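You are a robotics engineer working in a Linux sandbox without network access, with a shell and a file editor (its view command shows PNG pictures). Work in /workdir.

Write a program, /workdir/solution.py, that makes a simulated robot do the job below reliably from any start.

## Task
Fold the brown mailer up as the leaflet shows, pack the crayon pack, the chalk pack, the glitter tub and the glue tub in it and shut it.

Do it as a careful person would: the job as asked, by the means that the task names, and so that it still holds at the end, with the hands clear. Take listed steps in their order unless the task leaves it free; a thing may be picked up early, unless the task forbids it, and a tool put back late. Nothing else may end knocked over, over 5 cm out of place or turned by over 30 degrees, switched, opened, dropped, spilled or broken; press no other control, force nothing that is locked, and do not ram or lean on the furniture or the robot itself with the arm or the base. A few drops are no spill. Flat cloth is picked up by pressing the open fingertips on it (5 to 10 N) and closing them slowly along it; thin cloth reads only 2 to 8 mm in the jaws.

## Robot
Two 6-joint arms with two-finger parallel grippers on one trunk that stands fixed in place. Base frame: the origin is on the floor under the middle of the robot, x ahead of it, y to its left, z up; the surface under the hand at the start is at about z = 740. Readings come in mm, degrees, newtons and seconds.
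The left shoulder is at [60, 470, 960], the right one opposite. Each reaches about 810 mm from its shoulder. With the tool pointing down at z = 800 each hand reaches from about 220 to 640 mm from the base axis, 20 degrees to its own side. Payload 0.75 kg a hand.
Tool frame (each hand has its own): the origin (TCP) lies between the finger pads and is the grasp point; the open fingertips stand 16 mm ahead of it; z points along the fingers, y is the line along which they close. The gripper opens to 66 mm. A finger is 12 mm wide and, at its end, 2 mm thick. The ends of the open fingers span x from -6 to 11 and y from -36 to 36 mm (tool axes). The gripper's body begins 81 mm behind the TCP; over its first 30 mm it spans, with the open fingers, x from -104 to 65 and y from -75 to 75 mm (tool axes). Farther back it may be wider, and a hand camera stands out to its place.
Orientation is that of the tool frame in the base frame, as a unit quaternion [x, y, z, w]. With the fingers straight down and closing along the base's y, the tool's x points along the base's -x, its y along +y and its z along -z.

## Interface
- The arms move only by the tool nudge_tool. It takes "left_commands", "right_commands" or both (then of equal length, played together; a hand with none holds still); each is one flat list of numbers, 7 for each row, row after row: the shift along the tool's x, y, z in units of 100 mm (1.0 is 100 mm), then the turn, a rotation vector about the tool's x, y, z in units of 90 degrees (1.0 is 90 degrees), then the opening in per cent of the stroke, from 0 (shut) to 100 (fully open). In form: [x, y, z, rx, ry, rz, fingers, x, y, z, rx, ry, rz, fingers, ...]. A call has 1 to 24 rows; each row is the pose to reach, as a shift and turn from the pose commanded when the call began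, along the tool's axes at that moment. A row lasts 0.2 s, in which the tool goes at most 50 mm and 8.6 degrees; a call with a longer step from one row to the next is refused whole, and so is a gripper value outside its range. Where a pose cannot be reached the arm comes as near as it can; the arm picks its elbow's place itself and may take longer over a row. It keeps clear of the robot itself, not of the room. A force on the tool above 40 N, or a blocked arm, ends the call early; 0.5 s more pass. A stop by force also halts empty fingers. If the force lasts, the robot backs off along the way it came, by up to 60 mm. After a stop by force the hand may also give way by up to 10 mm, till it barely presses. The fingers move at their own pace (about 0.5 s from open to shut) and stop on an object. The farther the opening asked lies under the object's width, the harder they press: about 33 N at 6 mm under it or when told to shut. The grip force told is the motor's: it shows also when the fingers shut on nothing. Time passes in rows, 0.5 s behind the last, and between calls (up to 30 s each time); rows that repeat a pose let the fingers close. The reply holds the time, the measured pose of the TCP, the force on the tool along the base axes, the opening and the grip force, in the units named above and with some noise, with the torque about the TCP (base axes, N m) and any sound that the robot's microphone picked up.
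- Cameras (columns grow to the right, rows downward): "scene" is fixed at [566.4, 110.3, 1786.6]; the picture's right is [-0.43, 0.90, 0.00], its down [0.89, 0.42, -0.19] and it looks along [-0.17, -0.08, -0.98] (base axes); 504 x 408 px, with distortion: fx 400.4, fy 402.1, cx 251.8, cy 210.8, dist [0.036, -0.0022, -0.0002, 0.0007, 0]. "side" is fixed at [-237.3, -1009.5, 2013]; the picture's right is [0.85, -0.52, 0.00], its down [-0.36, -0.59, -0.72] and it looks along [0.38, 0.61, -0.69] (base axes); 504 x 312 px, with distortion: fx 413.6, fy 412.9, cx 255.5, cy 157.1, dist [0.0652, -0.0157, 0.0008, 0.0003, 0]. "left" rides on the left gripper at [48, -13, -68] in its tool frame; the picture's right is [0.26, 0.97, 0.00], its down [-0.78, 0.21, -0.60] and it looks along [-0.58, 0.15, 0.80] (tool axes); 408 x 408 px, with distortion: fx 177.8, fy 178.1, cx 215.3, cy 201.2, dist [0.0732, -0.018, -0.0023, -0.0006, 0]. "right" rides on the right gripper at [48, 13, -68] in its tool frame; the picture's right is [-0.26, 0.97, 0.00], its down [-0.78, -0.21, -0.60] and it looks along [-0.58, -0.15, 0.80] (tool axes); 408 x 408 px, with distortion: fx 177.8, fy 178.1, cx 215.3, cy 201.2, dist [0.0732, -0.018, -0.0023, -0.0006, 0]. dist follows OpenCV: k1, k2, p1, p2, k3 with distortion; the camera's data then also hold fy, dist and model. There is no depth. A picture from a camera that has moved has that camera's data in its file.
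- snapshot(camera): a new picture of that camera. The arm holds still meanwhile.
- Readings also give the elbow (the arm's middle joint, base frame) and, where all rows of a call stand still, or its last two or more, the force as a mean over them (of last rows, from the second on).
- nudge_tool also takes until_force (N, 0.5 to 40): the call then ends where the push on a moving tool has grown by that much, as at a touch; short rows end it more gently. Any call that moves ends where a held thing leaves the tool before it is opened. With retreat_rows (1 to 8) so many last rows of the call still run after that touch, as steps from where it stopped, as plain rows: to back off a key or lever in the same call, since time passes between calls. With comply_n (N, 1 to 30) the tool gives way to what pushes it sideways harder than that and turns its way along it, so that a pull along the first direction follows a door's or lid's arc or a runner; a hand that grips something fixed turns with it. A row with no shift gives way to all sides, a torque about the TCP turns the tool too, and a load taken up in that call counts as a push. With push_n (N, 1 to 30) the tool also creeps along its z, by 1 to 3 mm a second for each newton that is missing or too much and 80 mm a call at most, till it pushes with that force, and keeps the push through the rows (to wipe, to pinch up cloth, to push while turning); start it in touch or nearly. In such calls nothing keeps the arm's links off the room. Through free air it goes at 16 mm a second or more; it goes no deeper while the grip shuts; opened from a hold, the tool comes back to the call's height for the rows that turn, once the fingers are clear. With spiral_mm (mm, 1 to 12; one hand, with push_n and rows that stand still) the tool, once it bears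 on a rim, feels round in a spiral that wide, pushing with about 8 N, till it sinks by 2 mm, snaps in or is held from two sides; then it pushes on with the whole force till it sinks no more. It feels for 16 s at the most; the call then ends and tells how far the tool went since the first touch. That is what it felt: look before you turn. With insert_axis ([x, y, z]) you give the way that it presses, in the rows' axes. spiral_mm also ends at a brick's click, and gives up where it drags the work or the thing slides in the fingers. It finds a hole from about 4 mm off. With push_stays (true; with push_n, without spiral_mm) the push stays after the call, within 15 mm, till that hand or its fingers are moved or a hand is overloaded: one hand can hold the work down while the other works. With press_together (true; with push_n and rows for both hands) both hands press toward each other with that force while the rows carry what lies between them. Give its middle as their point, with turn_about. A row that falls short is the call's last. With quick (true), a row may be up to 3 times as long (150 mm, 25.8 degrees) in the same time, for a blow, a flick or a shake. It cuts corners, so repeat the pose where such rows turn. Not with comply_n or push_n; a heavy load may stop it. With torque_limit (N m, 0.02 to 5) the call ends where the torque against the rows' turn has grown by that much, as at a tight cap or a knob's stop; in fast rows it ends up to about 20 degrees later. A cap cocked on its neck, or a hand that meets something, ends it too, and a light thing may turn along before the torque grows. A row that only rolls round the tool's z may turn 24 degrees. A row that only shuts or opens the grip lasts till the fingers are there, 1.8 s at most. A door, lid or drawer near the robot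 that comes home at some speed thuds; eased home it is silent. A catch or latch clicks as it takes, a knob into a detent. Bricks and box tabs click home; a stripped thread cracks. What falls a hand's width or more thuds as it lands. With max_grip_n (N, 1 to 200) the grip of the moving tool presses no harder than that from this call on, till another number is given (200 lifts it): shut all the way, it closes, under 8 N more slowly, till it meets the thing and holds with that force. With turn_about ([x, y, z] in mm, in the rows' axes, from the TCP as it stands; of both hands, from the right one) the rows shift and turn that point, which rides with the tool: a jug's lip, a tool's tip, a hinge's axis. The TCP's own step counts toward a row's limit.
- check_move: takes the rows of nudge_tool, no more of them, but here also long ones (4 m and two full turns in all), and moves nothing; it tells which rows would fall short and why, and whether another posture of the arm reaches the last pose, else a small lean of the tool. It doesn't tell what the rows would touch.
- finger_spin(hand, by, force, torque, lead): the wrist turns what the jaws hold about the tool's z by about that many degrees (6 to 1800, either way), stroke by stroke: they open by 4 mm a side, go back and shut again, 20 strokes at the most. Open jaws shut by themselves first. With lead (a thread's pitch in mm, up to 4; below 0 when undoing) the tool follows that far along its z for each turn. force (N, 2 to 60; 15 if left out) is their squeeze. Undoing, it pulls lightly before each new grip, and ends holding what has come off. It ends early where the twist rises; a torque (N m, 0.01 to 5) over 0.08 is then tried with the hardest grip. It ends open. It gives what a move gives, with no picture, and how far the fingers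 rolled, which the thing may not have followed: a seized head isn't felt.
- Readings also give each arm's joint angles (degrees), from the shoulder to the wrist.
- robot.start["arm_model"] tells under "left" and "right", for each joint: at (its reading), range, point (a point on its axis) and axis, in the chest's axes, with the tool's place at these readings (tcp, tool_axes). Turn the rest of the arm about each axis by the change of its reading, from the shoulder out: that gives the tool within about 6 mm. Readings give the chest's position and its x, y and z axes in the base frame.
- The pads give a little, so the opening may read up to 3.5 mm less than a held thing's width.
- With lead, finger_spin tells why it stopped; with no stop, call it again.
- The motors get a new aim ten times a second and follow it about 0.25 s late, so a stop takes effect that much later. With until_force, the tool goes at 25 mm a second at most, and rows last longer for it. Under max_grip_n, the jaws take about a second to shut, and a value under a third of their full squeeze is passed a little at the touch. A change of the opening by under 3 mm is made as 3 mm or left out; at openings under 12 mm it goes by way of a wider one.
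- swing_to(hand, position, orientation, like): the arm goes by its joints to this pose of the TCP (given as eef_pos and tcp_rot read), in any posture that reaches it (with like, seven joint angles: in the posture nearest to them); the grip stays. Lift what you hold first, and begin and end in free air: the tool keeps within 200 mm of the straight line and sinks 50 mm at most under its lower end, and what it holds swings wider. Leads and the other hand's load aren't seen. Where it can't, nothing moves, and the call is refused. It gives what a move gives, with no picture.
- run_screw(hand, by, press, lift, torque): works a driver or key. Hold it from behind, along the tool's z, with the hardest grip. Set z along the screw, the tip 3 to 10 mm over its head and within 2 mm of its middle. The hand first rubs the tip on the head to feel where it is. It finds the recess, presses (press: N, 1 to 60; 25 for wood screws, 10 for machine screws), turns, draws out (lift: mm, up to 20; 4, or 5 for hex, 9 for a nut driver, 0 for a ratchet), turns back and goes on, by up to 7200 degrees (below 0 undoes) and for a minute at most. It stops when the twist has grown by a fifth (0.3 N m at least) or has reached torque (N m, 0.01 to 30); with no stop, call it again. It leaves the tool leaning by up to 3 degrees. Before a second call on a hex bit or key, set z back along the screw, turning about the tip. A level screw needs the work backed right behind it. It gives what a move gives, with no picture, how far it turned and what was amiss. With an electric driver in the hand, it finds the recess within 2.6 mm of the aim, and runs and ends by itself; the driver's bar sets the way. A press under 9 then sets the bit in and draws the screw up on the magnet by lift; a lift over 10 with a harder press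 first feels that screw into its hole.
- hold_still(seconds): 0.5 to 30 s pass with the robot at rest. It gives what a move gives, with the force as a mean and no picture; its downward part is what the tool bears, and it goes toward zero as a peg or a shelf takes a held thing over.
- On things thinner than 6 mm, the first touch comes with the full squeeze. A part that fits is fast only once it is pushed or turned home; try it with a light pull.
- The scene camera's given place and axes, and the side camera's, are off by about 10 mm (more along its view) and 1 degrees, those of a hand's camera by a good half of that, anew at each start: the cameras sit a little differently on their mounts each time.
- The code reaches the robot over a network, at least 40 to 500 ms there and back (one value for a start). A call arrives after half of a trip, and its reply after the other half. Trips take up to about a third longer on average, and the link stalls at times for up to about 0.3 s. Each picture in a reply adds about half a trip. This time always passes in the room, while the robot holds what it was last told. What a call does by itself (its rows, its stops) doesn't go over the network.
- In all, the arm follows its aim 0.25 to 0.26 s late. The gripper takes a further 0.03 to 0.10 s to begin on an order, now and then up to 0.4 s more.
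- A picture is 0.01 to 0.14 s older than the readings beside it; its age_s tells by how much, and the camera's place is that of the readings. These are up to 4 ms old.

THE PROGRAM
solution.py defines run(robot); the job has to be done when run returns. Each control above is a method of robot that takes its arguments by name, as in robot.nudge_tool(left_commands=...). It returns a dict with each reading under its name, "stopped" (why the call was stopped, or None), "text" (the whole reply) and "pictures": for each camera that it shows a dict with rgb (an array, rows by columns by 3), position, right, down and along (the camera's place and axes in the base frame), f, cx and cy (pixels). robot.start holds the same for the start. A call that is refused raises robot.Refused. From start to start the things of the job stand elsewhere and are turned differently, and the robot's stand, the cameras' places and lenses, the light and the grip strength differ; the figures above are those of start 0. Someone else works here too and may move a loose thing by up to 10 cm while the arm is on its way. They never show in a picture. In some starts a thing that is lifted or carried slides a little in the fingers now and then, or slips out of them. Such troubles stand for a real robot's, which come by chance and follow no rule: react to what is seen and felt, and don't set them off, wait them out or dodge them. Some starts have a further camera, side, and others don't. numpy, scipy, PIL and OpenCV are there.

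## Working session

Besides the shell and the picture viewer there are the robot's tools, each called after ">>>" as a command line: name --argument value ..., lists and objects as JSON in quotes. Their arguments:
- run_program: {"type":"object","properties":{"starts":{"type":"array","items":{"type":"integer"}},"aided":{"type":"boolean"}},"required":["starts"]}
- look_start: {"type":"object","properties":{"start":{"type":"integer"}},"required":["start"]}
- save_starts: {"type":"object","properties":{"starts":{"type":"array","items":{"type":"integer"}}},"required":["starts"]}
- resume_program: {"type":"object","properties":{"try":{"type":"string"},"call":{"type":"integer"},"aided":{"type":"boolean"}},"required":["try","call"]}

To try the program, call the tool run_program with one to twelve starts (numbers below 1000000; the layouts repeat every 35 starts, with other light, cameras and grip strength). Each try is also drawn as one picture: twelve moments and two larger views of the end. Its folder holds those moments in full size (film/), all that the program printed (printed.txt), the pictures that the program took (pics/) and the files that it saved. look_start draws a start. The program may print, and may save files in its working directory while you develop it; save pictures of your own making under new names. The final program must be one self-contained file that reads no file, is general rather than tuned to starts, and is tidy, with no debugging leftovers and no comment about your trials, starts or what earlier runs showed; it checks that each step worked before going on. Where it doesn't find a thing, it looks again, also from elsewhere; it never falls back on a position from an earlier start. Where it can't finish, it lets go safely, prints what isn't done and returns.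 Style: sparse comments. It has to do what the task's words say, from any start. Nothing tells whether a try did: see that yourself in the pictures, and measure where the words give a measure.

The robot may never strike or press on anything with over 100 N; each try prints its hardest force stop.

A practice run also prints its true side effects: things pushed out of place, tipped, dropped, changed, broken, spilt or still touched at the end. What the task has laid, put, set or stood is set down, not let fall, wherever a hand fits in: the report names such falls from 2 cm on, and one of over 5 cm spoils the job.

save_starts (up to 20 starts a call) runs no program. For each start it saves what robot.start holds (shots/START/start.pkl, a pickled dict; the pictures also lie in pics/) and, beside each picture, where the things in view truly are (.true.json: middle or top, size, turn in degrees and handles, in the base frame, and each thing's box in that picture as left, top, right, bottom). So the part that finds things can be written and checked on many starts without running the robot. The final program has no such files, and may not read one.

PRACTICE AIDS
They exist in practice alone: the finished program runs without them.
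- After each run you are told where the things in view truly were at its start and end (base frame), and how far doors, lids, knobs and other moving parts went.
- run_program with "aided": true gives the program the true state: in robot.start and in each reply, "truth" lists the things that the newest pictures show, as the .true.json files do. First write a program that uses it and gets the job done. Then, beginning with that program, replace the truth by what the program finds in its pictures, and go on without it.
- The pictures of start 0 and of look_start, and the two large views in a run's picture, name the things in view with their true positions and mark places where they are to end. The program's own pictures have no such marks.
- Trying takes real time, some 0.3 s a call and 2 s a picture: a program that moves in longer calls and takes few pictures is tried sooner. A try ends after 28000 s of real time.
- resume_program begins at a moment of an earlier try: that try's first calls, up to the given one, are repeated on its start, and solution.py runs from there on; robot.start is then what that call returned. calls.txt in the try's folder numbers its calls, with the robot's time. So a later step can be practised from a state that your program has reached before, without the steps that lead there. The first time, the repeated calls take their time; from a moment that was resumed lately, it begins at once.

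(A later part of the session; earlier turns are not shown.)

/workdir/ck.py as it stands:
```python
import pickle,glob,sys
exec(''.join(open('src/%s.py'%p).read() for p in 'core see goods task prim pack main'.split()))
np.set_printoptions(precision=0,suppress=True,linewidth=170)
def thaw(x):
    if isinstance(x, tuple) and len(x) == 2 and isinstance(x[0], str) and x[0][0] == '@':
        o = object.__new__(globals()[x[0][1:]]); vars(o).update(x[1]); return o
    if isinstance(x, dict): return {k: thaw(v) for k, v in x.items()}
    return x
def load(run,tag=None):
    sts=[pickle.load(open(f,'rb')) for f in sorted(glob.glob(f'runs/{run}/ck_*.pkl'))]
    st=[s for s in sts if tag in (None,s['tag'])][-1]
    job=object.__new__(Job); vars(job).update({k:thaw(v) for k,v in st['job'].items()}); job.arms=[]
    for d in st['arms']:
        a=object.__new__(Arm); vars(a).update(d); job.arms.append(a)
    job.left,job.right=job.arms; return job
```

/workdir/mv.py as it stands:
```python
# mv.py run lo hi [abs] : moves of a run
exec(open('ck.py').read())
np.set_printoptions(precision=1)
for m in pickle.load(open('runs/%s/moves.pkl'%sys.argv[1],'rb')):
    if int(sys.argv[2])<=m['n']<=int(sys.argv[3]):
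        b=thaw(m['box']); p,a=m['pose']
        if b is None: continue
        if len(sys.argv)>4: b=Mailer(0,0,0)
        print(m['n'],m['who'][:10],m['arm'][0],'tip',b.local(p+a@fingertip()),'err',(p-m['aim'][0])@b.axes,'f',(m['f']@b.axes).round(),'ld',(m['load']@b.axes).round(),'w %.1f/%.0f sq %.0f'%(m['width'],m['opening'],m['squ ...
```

```bash
cd /workdir; sed -n 140,464p src/see.py; cat mont.py
```

```text
def dot(a, b):
    return (a * b).sum(-1)


class View:
    def __init__(self, picture, arm=None, white=None):
        self.picture, self.arm, self.rgb = picture, arm, picture["rgb"]
        self.given = np.array(picture["position"]), np.column_stack([picture[k] for k in ("right", "down", "along")])
        if arm:
            self.q, self.tool = arm.q.copy(), arm.reading
        smooth = cv2.GaussianBlur(self.rgb.astype(np.float32), (0, 0), 0.7)
        self.warmth = np.log((smooth[..., 0] + 8) / (smooth[..., 2] + 8))
        self.green = np.log((smooth[..., 1] + 8) / (smooth[..., 2] + 8)) - self.warmth / 2
        self.light = smooth.mean(2)
        self.pose = self.given
        self.white = white or self.table_colour()
        warm = np.clip((self.warmth - self.white[0] - 0.27) / 0.12, -1, 1)
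        self.card_or_table = (warm * (self.light > np.where(warm > 0, 0.1, 0.6) * self.white[1])).astype(np.float32)
        self.card = cv2.resize(self.card_or_table, None, fx=0.5, fy=0.5, interpolation=cv2.INTER_AREA)

    def table_colour(self):
        bright = self.light > 0.6 * np.percentile(self.light, 90)
        counts, edges = np.histogram(self.warmth[bright], 24, (-0.35, 0.25))
        warmth = edges[np.convolve(counts, [1, 2, 1], "same").argmax()]
        return warmth, np.median(self.light[bright & (np.abs(self.warmth - warmth) < 0.05)])

    def placed(self, mount, cal=None):
        """The camera's true pose, for an error of its mount and a calibration of its arm."""
        p, axes = self.given
        if not self.arm:
            return p + mount[:3], spin(mount[3:]) @ axes
        tool = self.tool[1]
        return self.arm.correct(self.q, p + tool @ mount[:3], spin(tool @ mount[3:]) @ axes, cal)

    def project(self, points, pose=None):
        p, axes = pose or self.pose
        local = (points - p) @ axes
        depth = np.maximum(local[..., 2], 1e-3)
        x, y = np.clip(local[..., 0] / depth, -2, 2), np.clip(local[..., 1] / depth, -2, 2)
        c = self.picture
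        k1, k2, p1, p2 = c.get("dist", np.zeros(4))[:4]
        r2 = np.minimum(x * x + y * y, 3.5)
        k = 1 + k1 * r2 + k2 * r2 * r2
        return np.stack([c["f"] * (x * k + 2 * p1 * x * y + p2 * (r2 + 2 * x * x)) + c["cx"],
                         c.get("fy", c["f"]) * (y * k + 2 * p2 * x * y + p1 * (r2 + 2 * y * y)) + c["cy"]], -1)

    def holds(self, pixels, border=3):
        return ((pixels > border) & (pixels < np.array(self.rgb.shape[1::-1]) - 1 - border)).all(-1)

    def from_above(self, image, corner, size, scale, height):
        """An image resampled on a level plane; rows run along x and columns along y."""
        x, y = np.meshgrid(*(c + scale * np.arange(n) for c, n in zip(corner, size)), indexing="ij")
        pixels = self.project(np.stack([x, y, np.full_like(x, height)], -1)).astype(np.float32)
        return cv2.remap(image, pixels[..., 0], pixels[..., 1], cv2.INTER_LINEAR)

    def silhouette(self, mailer):
        """The mailer's shape in this view, at half the picture's size."""
        mask = np.zeros(self.card.shape, np.uint8)
        for ring in mailer.rings():
            cv2.fillPoly(mask, [np.round(self.project(ring) * 4 - 2).astype(np.int32)], 1, shift=3)
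        return mask

    def leave_out(self, points):
        """Take no account of the part of the picture that these points span."""
        if np.all((points - self.pose[0]) @ self.pose[1][:, 2] > 15):
            cv2.fillConvexPoly(self.card, cv2.convexHull(np.int32(self.project(points) / 2)), 0)

    def agreement(self, mailer):
        """The share of card and bare table, in and around the mailer's shape, that is where it should be."""
        mask = self.silhouette(mailer)
        around = cv2.dilate(mask, np.ones((9, 9))) - cv2.dilate(mask, np.ones((3, 3)))
        signed = self.card * (cv2.erode(mask, np.ones((3, 3))) - around.astype(np.float32))
        return signed[signed > 0].sum() / (np.abs(signed).sum() + 5)


def peaks(strength, offsets, floor):
    """For each row, the place of the highest peak to a fraction of a step, and whether it counts."""
    rows, best = np.arange(len(strength)), strength.argmax(1)
    top = strength[rows, best]
    near = (best[:, None] + np.arange(-3, 4)).clip(0, len(offsets) - 1)
    weight = np.maximum(strength[rows[:, None], near] - 0.5 * top[:, None], 0) + 1e-9
    return dot(weight, offsets[near]) / weight.sum(1), (top > floor) & (best > 0) & (best < len(offsets) - 1)


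def image_normals(view, pose, points, tangents):
    pixels = view.project(points, pose)
    along = view.project(points + 0.2 * tangents, pose) - pixels
    return pixels, along[:, ::-1] * [-1, 1] / (np.linalg.norm(along, axis=1, keepdims=True) + 1e-9)


class Outline:
    """The card's edges against the table or the room, as found near where a view should show them."""

    def __init__(self, view, mailer, reach):
        eye = view.pose[0]
        index = SAMPLES[:, 0].astype(int)
        axes, origins = (a[index] for a in mailer.frames())
        local = np.column_stack([SAMPLES[:, 1:3], np.zeros(len(index))])
        middle = origins + np.einsum("nij,nj->ni", axes, local)
        out, face = np.einsum("nij,nj->ni", axes[:, :, :2], SAMPLES[:, 3:5]), axes[:, :, 2]
        tangent, distance = np.cross(face, out), np.linalg.norm(middle - eye, axis=1)
        across = np.cross(tangent, middle - eye)
        across *= (np.sign(dot(across, out)) / np.linalg.norm(across, axis=1))[:, None]
        local[:, 2] = np.where(dot(across, face) > 0, 1, -1) * np.where(dot(face, eye - middle) * dot(across, face) > 0, 1.5, 0.8)
        points = middle + face * local[:, 2:]
        pixels, normals = image_normals(view, view.pose, points, tangent)
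        normals *= np.sign(dot(normals, view.project(points + across) - pixels))[:, None]
        beside = mailer.hits(eye, points + across * (0.8 + 2.5 * distance / view.picture["f"])[:, None])
        slot = SAMPLES[:, 5] > 0
        beside[slot, 0] = np.inf
        self.expected = (np.isinf(beside).all(1) & view.holds(pixels) & (dot(across, out) > 0.12)
                         & ~(slot & (distance > 2 * view.picture["f"])))
        offsets = np.arange(-reach - 3, reach + 3.1, 0.5)
        line = pixels[self.expected, None] + normals[self.expected, None] * offsets[:, None]
        warmth, light = sample(view.warmth, line), sample(view.light, line)
        clear = (light[:, 12:] > np.maximum(0.7 * light[:, :-12], 40)) & (warmth[:, :-12] - warmth[:, 12:] > 0.16)
        strength = (warmth[:, 4:-8] - warmth[:, 8:-4]) * cv2.dilate(clear.astype(np.uint8), np.ones((1, 5)))
        found, good = peaks(strength * (1 - 0.3 * (offsets[6:-6] / reach) ** 2), offsets[6:-6], 0.08)
        keep = np.flatnonzero(self.expected)[good]
        self.view, self.index, self.local, self.normals = view, index[keep], local[keep], normals[keep]
        self.pixels = pixels[keep] + self.normals * found[good, None]

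    def misfit(self, frames, pose):
        points = frames[1][self.index] + np.einsum("nij,nj->ni", frames[0][self.index], self.local)
        return dot(self.view.project(points, pose) - self.pixels, self.normals)


def adjust(misfit, x, spread, scale, rounds=3, noise=0.7):
    """Robust least squares with a prior about zero. Returns the parameters and their deviations."""
    for _ in range(rounds):
        error = misfit(x)
        slope = np.column_stack([(misfit(x + 0.02 * e) - error) / 0.02 for e in np.eye(len(x))])
        weight = 1 / (1 + (error / scale) ** 2) / noise ** 2
        normal = slope.T @ (slope * weight[:, None]) + np.diag(spread ** -2.0)
        x = x - np.linalg.solve(normal, slope.T @ (weight * error) + x / spread ** 2)
    return x, np.sqrt(np.diag(np.linalg.inv(normal)))


def match_flat(view, image, outlines, height, yaws, middle, reach, scale=4.0, band=5, depth=0, inner=0.4):
    """The best (x, y, yaw) of a level shape in an image that is 1 on it and -1 beside it, and how well it agrees.

    The sides that show below a shape with a depth count neither way; inner is what its middle counts.
    """
    skirt = (view.pose[0][:2] - middle[:2]) * depth / (view.pose[0][2] - height + depth)
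    half = int((max(np.linalg.norm(outline, axis=1).max() for outline in outlines) + np.abs(skirt).max()) / scale) + band + 2
    steps = half + int(reach / scale)
    corner = np.array(middle[:2]) - steps * scale
    seen, ring = view.from_above(image, corner, (2 * steps + 1,) * 2, scale, height), np.ones((2 * band + 1,) * 2)
    best = -np.inf, None
    for yaw in yaws:
        top, whole = np.zeros((2, 2 * half + 1, 2 * half + 1), np.uint8)
        for outline in outlines:
            spots = outline @ rot(UP, yaw)[:2, :2].T
            for mask, points in ((top, spots), (whole, np.vstack([spots, spots + skirt]))):
                cv2.fillConvexPoly(mask, cv2.convexHull(np.int32((points[:, ::-1] / scale + half) * 16)), 1, shift=4)
        on, beside = top + cv2.erode(top, ring) * (inner - 1.0), cv2.dilate(whole, ring) - whole
        score = cv2.matchTemplate(seen, np.float32(on / on.sum() - beside / beside.sum()), cv2.TM_CCORR) / 2
        i, j = np.unravel_index(score.argmax(), score.shape)
        if score[i, j] > best[0]:
            best = score[i, j], (*(corner + scale * (np.array([i, j]) + half)), yaw)
    return best[::-1]


def match_blank(view, yaws, middle, reach):
    place, score = match_flat(view, view.card_or_table, [sides[0] for sides in SIDES], TABLE + 3, yaws, middle, reach)
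    return Mailer(*place), score


def finger_edges(width):
    """Points and directions along the fingers' outlines, in the tool frame."""
    points, tangents = [], []
    for a, b, n in (((16.5, 17.9, -20), (9.7, 3.2, 13.8), 14), ((7.5, 0.05, 16.3), (1, 0.05, 15.8), 5),
                    ((-1.66, 0.34, 12.95), (-23, 6.3, -45), 16)):
        points.append(np.linspace(a, b, n) + [0, width / 2, 0])
        tangents.append(np.tile(unit(np.subtract(b, a)), (n, 1)))
    points, tangents = np.vstack(points), np.vstack(tangents)
    return np.vstack([points, points * [1, -1, 1]]), np.vstack([tangents, tangents * [-1, 1, -1]])


def find_mount(views, width):
    """How a hand camera sits on its gripper, from the open fingers in its pictures."""
    view, light = views[0], np.mean([v.light for v in views], 0)
    (p, axes), (eye, look) = view.tool, view.given
    pose = lambda m: (axes.T @ (eye - p) + m[:3], spin(m[3:]) @ axes.T @ look)
    points, tangents = finger_edges(width)
    normals = image_normals(view, pose(np.zeros(6)), points, tangents)[1]
    shifts = np.stack(np.meshgrid(*[np.arange(-20, 20.1, 2)] * 3), -1).reshape(-1, 1, 3)
    pixels = view.project(points - shifts, pose(np.zeros(6)))
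    contrast = np.clip(sample(light, pixels + 3 * normals) - sample(light, pixels - 3 * normals), -50, 50)
    inside = view.holds(pixels)
    mount = np.r_[shifts[(dot(contrast, inside) / (inside.sum(1) + 15)).argmax(), 0], 0, 0, 0]
    for reach in (10, 6, 3):
        pixels, normals = image_normals(view, pose(mount), points, tangents)
        offsets = np.arange(-reach - 1, reach + 1.1, 0.5)
        profile = sample(light, pixels[:, None] + normals[:, None] * offsets[:, None])
        found, good = peaks(profile[:, 4:] - profile[:, :-4], offsets[2:-2], 12)
        good &= view.holds(pixels)
        misfit = lambda m: (dot(view.project(points, pose(m)) - pixels, normals) - found)[good]
        mount = adjust(misfit, mount, np.array([7, 7, 7, 0.5, 0.5, 0.5]), reach / 4, noise=0.4)[0]
    if (np.abs(misfit(mount)) < 1).sum() < 35:
        raise Failed("a hand camera does not show its fingers")
    return mount


ARM_SPREAD = np.array([1, 1, 1, 2.5, 2.5, 3.5, 4, 4, 2, 0.4, 0.4, 0.1])
SCENE_SPREAD = np.array([10, 10, 15, 1, 1, 1.0])


def calibrate(arms, scene, views, blank):
    """Fit both arms' errors, the scene camera's and the blank's place to pictures of the flat blank."""
    for arm in arms:
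        arm.mount = find_mount([v for v in views if v.arm is arm], arm.width)
    mounts = {arm: arm.mount for arm in arms}
    spread = np.r_[40, 40, 5, SCENE_SPREAD, np.tile(np.r_[ARM_SPREAD, 0.3, 0.3, 0.3, 0.3, 0.3, 0.3], 2)]
    part = {arm: slice(9 + 18 * i, 27 + 18 * i) for i, arm in enumerate(arms)}

    def placed(view, x):
        if not view.arm:
            return view.placed(x[3:9])
        return view.placed(mounts[view.arm] + x[part[view.arm]][12:], x[part[view.arm]][:12])

    def misfit(x):
        frames = blank.moved(*x[:3]).frames()
        return np.concatenate([o.misfit(frames, placed(o.view, x)) for o in outlines])

    x, outlines = np.zeros(len(spread)), []
    for view in [scene] + views:
        view.pose = placed(view, x)
        outlines.append(lock_on(view, blank.moved(*x[:3])))
        x = adjust(misfit, x, spread, 6 if len(outlines) < 7 else 3, rounds=2)[0]
    for reach in (5, 3):
        for view in [scene] + views:
            view.pose = placed(view, x)
        outlines = [Outline(view, blank.moved(*x[:3]), reach) for view in [scene] + views]
        x = adjust(misfit, x, spread, 0.7)[0]
    frames = blank.moved(*x[:3]).frames()
    for arm in arms:
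        agree = [(np.abs(o.misfit(frames, placed(o.view, x))) < 1).sum() for o in outlines if o.view.arm is arm]
        if sum(n > 40 for n in agree) < 3:
            raise Failed(f"the {arm.name} hand's pictures do not agree on the blank")
        arm.cal, arm.mount = x[part[arm]][:12], mounts[arm] + x[part[arm]][12:]
    return x[3:9], blank.moved(*x[:3])


def lock_on(view, blank):
    """The flat blank's edges in a view whose pose is only roughly known."""
    found = match_blank(view, blank.yaw + np.arange(-9, 10, 3), blank(0, 0), 60)[0]
    back = blank.axes @ found.axes.T
    p, axes = blank(0, 0) + back @ (view.pose[0] - found(0, 0)), back @ view.pose[1]
    pose = lambda m: (p + m[:3], spin(m[3:]) @ axes)
    m, frames = np.zeros(6), blank.frames()
    for reach in (10, 7, 5, 3):
        view.pose = pose(m)
        outline = Outline(view, blank, reach)
        m = adjust(lambda m: outline.misfit(frames, pose(m)), m, np.array([10, 10, 10, 2.5, 2.5, 2.5]), reach / 4)[0]
    return outline


def search_place(view, mailer):
    """The mailer's place in the view from above, wherever it has been moved nearby."""
    scale, half, steps = 4.0, 100, 140
    middle = mailer(0, 0)[:2]
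    seen = view.from_above(view.card_or_table, middle - steps * scale, (2 * steps + 1,) * 2, scale, TABLE)
    best = -np.inf, mailer
    for turn in range(-48, 49, 4):
        mask = cv2.resize(view.silhouette(mailer.moved(turn=turn)), None, fx=2, fy=2).astype(np.float32)
        shape = view.from_above(mask, middle - half * scale, (2 * half + 1,) * 2, scale, TABLE)
        score = cv2.matchTemplate(seen, shape, cv2.TM_CCORR)
        i, j = np.unravel_index(score.argmax(), score.shape)
        if score[i, j] - abs(turn) / 4 > best[0]:
            best = score[i, j] - abs(turn) / 4, mailer.moved((i + half - steps) * scale, (j + half - steps) * scale, turn)
    return best[1]


def match_shape(views, mailer, hinges):
    """Move and bend the model till it covers the most card and the least table; hinges maps creases to their ranges."""
    score = lambda m: sum((v.card * v.silhouette(m)).sum() * (1 if v.arm else 8) for v in views)
    best = score(mailer)
    for step in (8, 3):
        for name, (low, high) in hinges.items():
            angles = np.arange(low, high + 1, 7) if step == 8 else mailer.angles[name] + np.array([-3, 3])
            now = mailer.angles[name]
            value, angle = max((score(mailer.bent({name: a})) - abs(a - now) / 2, a) for a in angles)
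            if value > best + 10:
                mailer = mailer.bent({name: angle})
                best = score(mailer)
        for _ in range(6):
            moves = [mailer.moved(*(s * step * d)) for d in np.diag([1, 1, 0.4]) for s in (1, -1)]
            values = [score(m) for m in moves]
            if max(values) < best + 10:
                break
            best, mailer = max(values), moves[np.argmax(values)]
    return mailer


def match_edges(views, mailer, worked):
    """Fit the model to its outline. What the first view's arm is off by there goes into the model."""
    hinges = [name for name, angle in mailer.angles.items() if name in worked or angle not in (0, 90)]
    n, poses = 4 + len(hinges), [view.pose for view in views]
    model = lambda x: mailer.moved(*x[:4]).bent({name: mailer.angles[name] + d for name, d in zip(hinges, x[4:])})
    spread = [8, 8, 3, 1.5 if views[0].arm else 0.1] + [10 if name in worked else 4 for name in hinges]
    for view in views:
        spread += [0.1 if view is views[0] else 2.5] * 3 + ([0.5, 0.5, 0.3] if view.arm else [0.1] * 3)
    centres = [eye + 100 * axes[:, 2] if view.arm else mailer(0, 0) for view, (eye, axes) in zip(views, poses)]

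    def placed(i, x):
        shift, turn = x[n + 6 * i:][:3], spin(x[n + 6 * i:][3:6])
        return centres[i] + shift + turn @ (poses[i][0] - centres[i]), turn @ poses[i][1]

    def misfit(x):
        frames = model(x).frames()
        return np.concatenate([outline.misfit(frames, placed(i, x)) for i, outline in enumerate(outlines)])

    x = np.zeros(len(spread))
    for reach in (10, 6, 3):
        for i, view in enumerate(views):
            view.pose = placed(i, x)
        outlines = [Outline(view, model(x), reach if view.arm else min(reach, 4)) for view in views]
        x, deviation = adjust(misfit, x, np.array(spread), reach / 4)
    for view, pose in zip(views, poses):
        view.pose = pose
    x[4:n] *= deviation[4:n] < [4 if name in worked else 1.2 for name in hinges]
    return model(x)
import sys,glob,cv2,numpy as np,os
# mont.py run first last [scale] [cols] [camfilter]
a=sys.argv; run=sorted(glob.glob('runs/*'))[-1] if a[1]=='-' else glob.glob(f'runs/{a[1]}*')[0]
lo,hi=int(a[2]),int(a[3]); sc=float(a[4]) if len(a)>4 else 1; cols=int(a[5]) if len(a)>5 else 4; flt=a[6].split(',') if len(a)>6 else None
ims=[]
for f in sorted(glob.glob(run+'/pics/*.png'),key=lambda f:int(os.path.basename(f).split('_')[0])):
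    b=os.path.basename(f); n=int(b.split('_')[0])
    if lo<=n<=hi and (not flt or b[:-4].split('_')[1] in flt):
        i=cv2.imread(f); i=(255*(i/255.)**0.75).astype(np.uint8)
        c=np.zeros((408,504 if not flt or 'scene' in flt or 'side' in flt else 408,3),np.uint8); c[:i.shape[0],:i.shape[1]]=i
        c=cv2.resize(c,None,fx=sc,fy=sc,interpolation=cv2.INTER_CUBIC); cv2.putText(c,b[:-4],(3,16),0,0.55,(0,255,255),2); ims.append(c)
while len(ims)%cols: ims.append(ims[0]*0)
cv2.imwrite('tmp/a.png',np.vstack([np.hstack(ims[i:i+cols]) for i in range(0,len(ims),cols)]))
```

```bash
cd /workdir; python3 mv.py 094_start33 657 672; echo; python3 mv.py 094_start8 565 580;  echo; python3 mv.py 094_start3 509 522; ls runs/094_start33/pics | tail -20
```

```text
658 shut l tip [ -8.3 123.  201.1] err [-0.2  1.  -6.9] f [16. 27.  4.] ld [0. 0. 0.] w 37.8/38 sq 0
661 shut l tip [ -7.5 102.3 173.2] err [0.5 1.9 8.1] f [11. 19.  6.] ld [0. 0. 0.] w 37.8/38 sq 0
662 shut l tip [ -7.1  99.8 169.7] err [ 0.8 -0.4  4.6] f [2. 3. 8.] ld [0. 0. 0.] w 37.8/38 sq 0
663 shut l tip [ -7.3  99.6 167.1] err [ 0.6 -0.5  2. ] f [ 3.  5. 10.] ld [0. 0. 0.] w 37.8/38 sq 0
664 shut l tip [ -7.2  99.3 165.6] err [ 0.8 -0.8  0.4] f [-2. -4.  7.] ld [0. 0. 0.] w 37.8/38 sq 0
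666 shut l tip [ -8.7 -39.4  70.8] err [-0.7 -1.9  4.6] f [5. 5. 8.] ld [0. 0. 0.] w 14.9/14 sq 1
667 shut l tip [ -7.3 -37.9  70.7] err [ 0.7 -0.5  4.5] f [-5. -6. -1.] ld [0. 0. 0.] w 14.3/14 sq 1
668 shut l tip [ -9.6 -40.6 132.8] err [-1.5 -3.1 -3.5] f [-0.  1. -7.] ld [0. 0. 0.] w 14.3/14 sq 0
669 shut l tip [-179.   -23.9   92.6] err [ 0.3 -3.9 -1.4] f [ 5. 10. -2.] ld [0. 0. 0.] w 65.7/66 sq 0

565 shut l tip [ -9.1 121.1 202.4] err [-1.  -0.9 -5.6] f [13. 26.  5.] ld [0. 0. 0.] w 38.1/38 sq 0
568 shut l tip [ -6.1 102.2 171.6] err [1.9 1.7 6.6] f [ 8. 17.  4.] ld [0. 0. 0.] w 37.8/38 sq 0
569 shut l tip [ -6.1 100.7 168. ] err [1.8 0.4 2.9] f [ -4. -11.   2.] ld [0. 0. 0.] w 37.8/38 sq 0
570 shut l tip [ -6.  100.3 165.6] err [1.8 0.1 0.5] f [5. 8. 8.] ld [0. 0. 0.] w 37.8/38 sq 0
571 shut l tip [ -6.1  98.9 165.4] err [ 1.9 -1.4  0.3] f [ -5. -10.   1.] ld [0. 0. 0.] w 37.8/38 sq 0
574 shut l tip [ -5.9 -31.  109.2] err [0. 0. 0.] f [-6. -8.  1.] ld [0. 0. 0.] w 15.7/14 sq 1
575 withdraw l tip [-11.9 -15.8 172.1] err [-3.5  3.6 -6.1] f [ 2.  1. -7.] ld [0. 0. 0.] w 29.4/30 sq 0
576 travel l tip [-391.4 -129.3  251. ] err [ 0.8  1.2 -2. ] f [-4.  8.  2.] ld [0. 0. 0.] w 65.5/66 sq 0
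578 withdraw r tip [ 810.6 -177.   322.4] err [ 3.8 -1.2 -0.6] f [-2. -3. -4.] ld [0. 0. 0.] w 66.1/66 sq 0
579 travel r tip [ 810.8 -177.1  248.3] err [ 4.1 -1.2 -4.7] f [0. 1. 5.] ld [0. 0. 0.] w 66.1/66 sq 0

509 shut l tip [ -9.6 121.  209.8] err [-1.5  1.8 -0.5] f [ -6. -12.  -1.] ld [0. 0. 0.] w 37.6/38 sq 0
512 shut l tip [ -9.4  97.3 169. ] err [-1.4 -0.9  2.7] f [11. 21.  5.] ld [0. 0. 0.] w 37.6/38 sq 0
513 shut l tip [ -9.3  98.2 167.5] err [-1.2  0.1  1.1] f [-11. -17.   1.] ld [0. 0. 0.] w 37.6/38 sq 0
514 shut l tip [ -9.2  99.9 166.7] err [-1.2  1.8  0.4] f [4. 8. 8.] ld [0. 0. 0.] w 37.6/38 sq 1
515 shut l tip [ -9.1  99.4 166.6] err [-1.2  1.3  0.3] f [1. 6. 6.] ld [0. 0. 0.] w 37.6/38 sq 0
517 shut l tip [ -6.4 -41.2  67.2] err [ 1.6 -3.6  1. ] f [ 8.  8. -1.] ld [0. 0. 0.] w 13.7/14 sq 0
518 shut l tip [ -6.3 -41.3  64.2] err [ 1.8 -3.7 -2. ] f [ 1.  1. -6.] ld [0. 0. 0.] w 13.8/14 sq 0
519 shut l tip [ -7.6 -41.5 135.6] err [ 0.5 -4.  -0.7] f [-1.  0. -7.] ld [0. 0. 0.] w 13.8/14 sq 0
520 shut l tip [-178.7  -23.5   97.6] err [ 0.6 -3.5  3.6] f [ 4. 10. -3.] ld [0. 0. 0.] w 66.0/66 sq 0
720_scene.json
720_scene.png
721_left.json
721_left.png
722_scene.json
722_scene.png
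727_left.json
727_left.png
728_scene.json
728_scene.png
729_scene.json
729_scene.png
731_left.json
731_left.png
732_scene.json
732_scene.png
735_left.json
735_left.png
736_scene.json
736_scene.png
```

```bash
cd /workdir; for r in runs/08[5-9]* runs/09[0-3]*; do echo "$r: $(head -1 $r/log.txt | cut -c1-60) ... $(grep CKPT $r/log.txt | tail -1 | cut -c1-80)"; done
python3 - <<'E'
import pickle
for s in (33,8,3,20,5,14,17,26):
    L=pickle.load(open('/workdir/runs/094_start%d/log.pkl'%s,'rb'))
    last=None
    for e in L:
        T=e['truth']; k='brown mailer lid'
        if k in T and T[k]['now']<0 and 'brown mailer left lid wing' in T and 'brown mailer right lid wing' in T and T['brown mailer left lid wing']['now']>60: last=e
        if k in T and T[k]['now']>30 and last: break
    T=last['truth']
    print(s,last['n'],{k[13:]:round(v['now']) for k,v in T.items() if any(w in k for w in ('lid','tuck','front wall','back wall','outer','inner'))}, [round(last['box'][1]['angles'][k]) for k in ('lid','tuck')])
E
```

```text
runs/085_start27:  ... 
runs/086_start27:  ... 
runs/087_start27:  ... 
runs/088_start27:  ... 
runs/089_start17: 36 survey (316 326 -83) d -1 -4 -0.7 z-0.0  | 1.00 ... CKPT the back wall | call 151 t 344 real 580
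runs/089_start27: 37 survey (369 146 -89) d 2 4 0.3 z-0.0  | 1.00 ... CKPT the back wall | call 164 t 360 real 608
runs/089_start3: 35 survey (391 211 -72) d -1 3 0.7 z-0.0  | 1.00 ... CKPT the back wall | call 166 t 341 real 590
runs/090_start12: 35 survey (314 208 -123) d -1 4 0.2 z-0.0  | 1.00 ... CKPT the right outer wall | call 264 t 576 real 931
runs/090_start20: 35 survey (344 191 -101) d 7 4 0.2 z-0.0  | 1.00 ... CKPT the right outer wall | call 210 t 428 real 736
runs/090_start27: 37 survey (369 146 -89) d 2 4 0.3 z-0.0  | 1.00 ... CKPT the right outer wall | call 215 t 460 real 745
runs/090_start3: 35 survey (391 211 -72) d -1 2 0.7 z-0.0  | 1.00 ... CKPT the right outer wall | call 238 t 470 real 798
runs/090_start5: 35 survey (356 182 -81) d -1 3 0.6 z-0.0  | 1.00 ... CKPT finding the mailer | call 36 t 82 real 88
runs/090_start8: 35 survey (274 266 -103) d 0 6 0.4 z-0.0  | 1.00 ... CKPT the right outer wall | call 252 t 525 real 819
runs/091_start12: 35 survey (314 208 -123) d -1 5 0.3 z-0.0  | 1.00 ... CKPT the left front ear | call 378 t 805 real 1434
runs/091_start20: 35 survey (344 191 -101) d 7 3 0.1 z-0.0  | 1.00 ... CKPT leaning the lid back | call 378 t 732 real 1339
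runs/091_start27: 37 survey (369 146 -89) d 2 3 0.2 z-0.0  | 1.00 ... CKPT packing the glue tub | call 599 t 1310 real 2145
runs/091_start3: 35 survey (391 211 -72) d -1 2 0.6 z-0.0  | 1.00 ... CKPT locking the right wall | call 313 t 604 real 1059
runs/091_start5: 35 survey (356 182 -81) d -1 3 0.6 z-0.0  | 1.00 ... CKPT locking the right wall | call 306 t 591 real 1087
runs/091_start8: 35 survey (274 266 -103) d 0 5 0.3 z-0.0  | 1.00 ... CKPT rolling the right wall | call 327 t 664 real 1149
runs/092_start8: resumed the right outer wall gap 0.8 ... 
runs/093_start20: resumed the right outer wall gap 1.1 ... 
33 660 {'lid': -25, 'left inner wall': 91, 'tuck flap': 66, 'left lid wing': 93, 'right lid wing': 94, 'back wall': 90} [-27, 69]
8 567 {'right inner wall': 85, 'left lid wing': 94, 'left inner wall': 94, 'tuck flap': 67, 'lid': -26, 'back wall': 89, 'right lid wing': 94} [-27, 66]
3 511 {'lid': -26, 'tuck flap': 66, 'right lid wing': 93, 'left inner wall': 89, 'back wall': 90, 'left lid wing': 93} [-25, 68]
20 531 {'back wall': 89, 'lid': -28, 'tuck flap': 67, 'left inner wall': 90, 'left lid wing': 93, 'right lid wing': 93} [-27, 66]
5 534 {'right lid wing': 92, 'left inner wall': 91, 'back wall': 89, 'lid': -29, 'tuck flap': 67, 'left lid wing': 93} [-30, 68]
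14 637 {'tuck flap': 67, 'left lid wing': 92, 'lid': -27, 'back wall': 89, 'right lid wing': 93, 'left inner wall': 90} [-26, 69]
17 627 {'back wall': 89, 'lid': -28, 'tuck flap': 79, 'left lid wing': 94, 'right lid wing': 93, 'left inner wall': 90} [-27, 80]
26 508 {'right lid wing': 94, 'left lid wing': 94, 'tuck flap': 67, 'back wall': 89, 'left inner wall': 91, 'lid': -27} [-28, 68]head: cannot open 'runs/085_start27/log.txt' for reading: No such file or directory
grep: runs/085_start27/log.txt: No such file or directory
head: cannot open 'runs/086_start27/log.txt' for reading: No such file or directory
grep: runs/086_start27/log.txt: No such file or directory
head: cannot open 'runs/087_start27/log.txt' for reading: No such file or directory
grep: runs/087_start27/log.txt: No such file or directory
head: cannot open 'runs/088_start27/log.txt' for reading: No such file or directory
grep: runs/088_start27/log.txt: No such file or directory
```

```bash
cd /workdir; python3 mont.py 094_start33 659 673 1 3; python3 - <<'E'
import pickle
L=pickle.load(open('/workdir/runs/094_start3/log.pkl','rb'))
for k,v in L[-1]['truth'].items(): print(k,{a:b for a,b in v.items() if a!='name'}) if 'wing' in k or k=='brown mailer' or 'glue' in k else 0
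E
```

```text
brown mailer {'centre': [397.0, 199.0, 741.0], 'size': [206.0, 123.0, 3.0], 'yaw': -89.0, 'tilt': 0, 'foot_top_z': [740.0, 743.0]}
glue tub {'centre': [379.0, 150.0, 755.0], 'size': [38.0, 38.0, 25.0], 'yaw': 126.0, 'tilt': 0, 'foot_top_z': [743.0, 768.0]}
brown mailer left lid wing {'centre': [397.0, 290.0, 779.0], 'handles': [[385.0, 288.0, 756.0]], 'moves': 'turns', 'axis': [-1.0, -0.01, -0.04], 'pivot': [398.0, 291.0, 802.0], 'now': 92.8, 'shut_open': [90.0, 0.0]}
```

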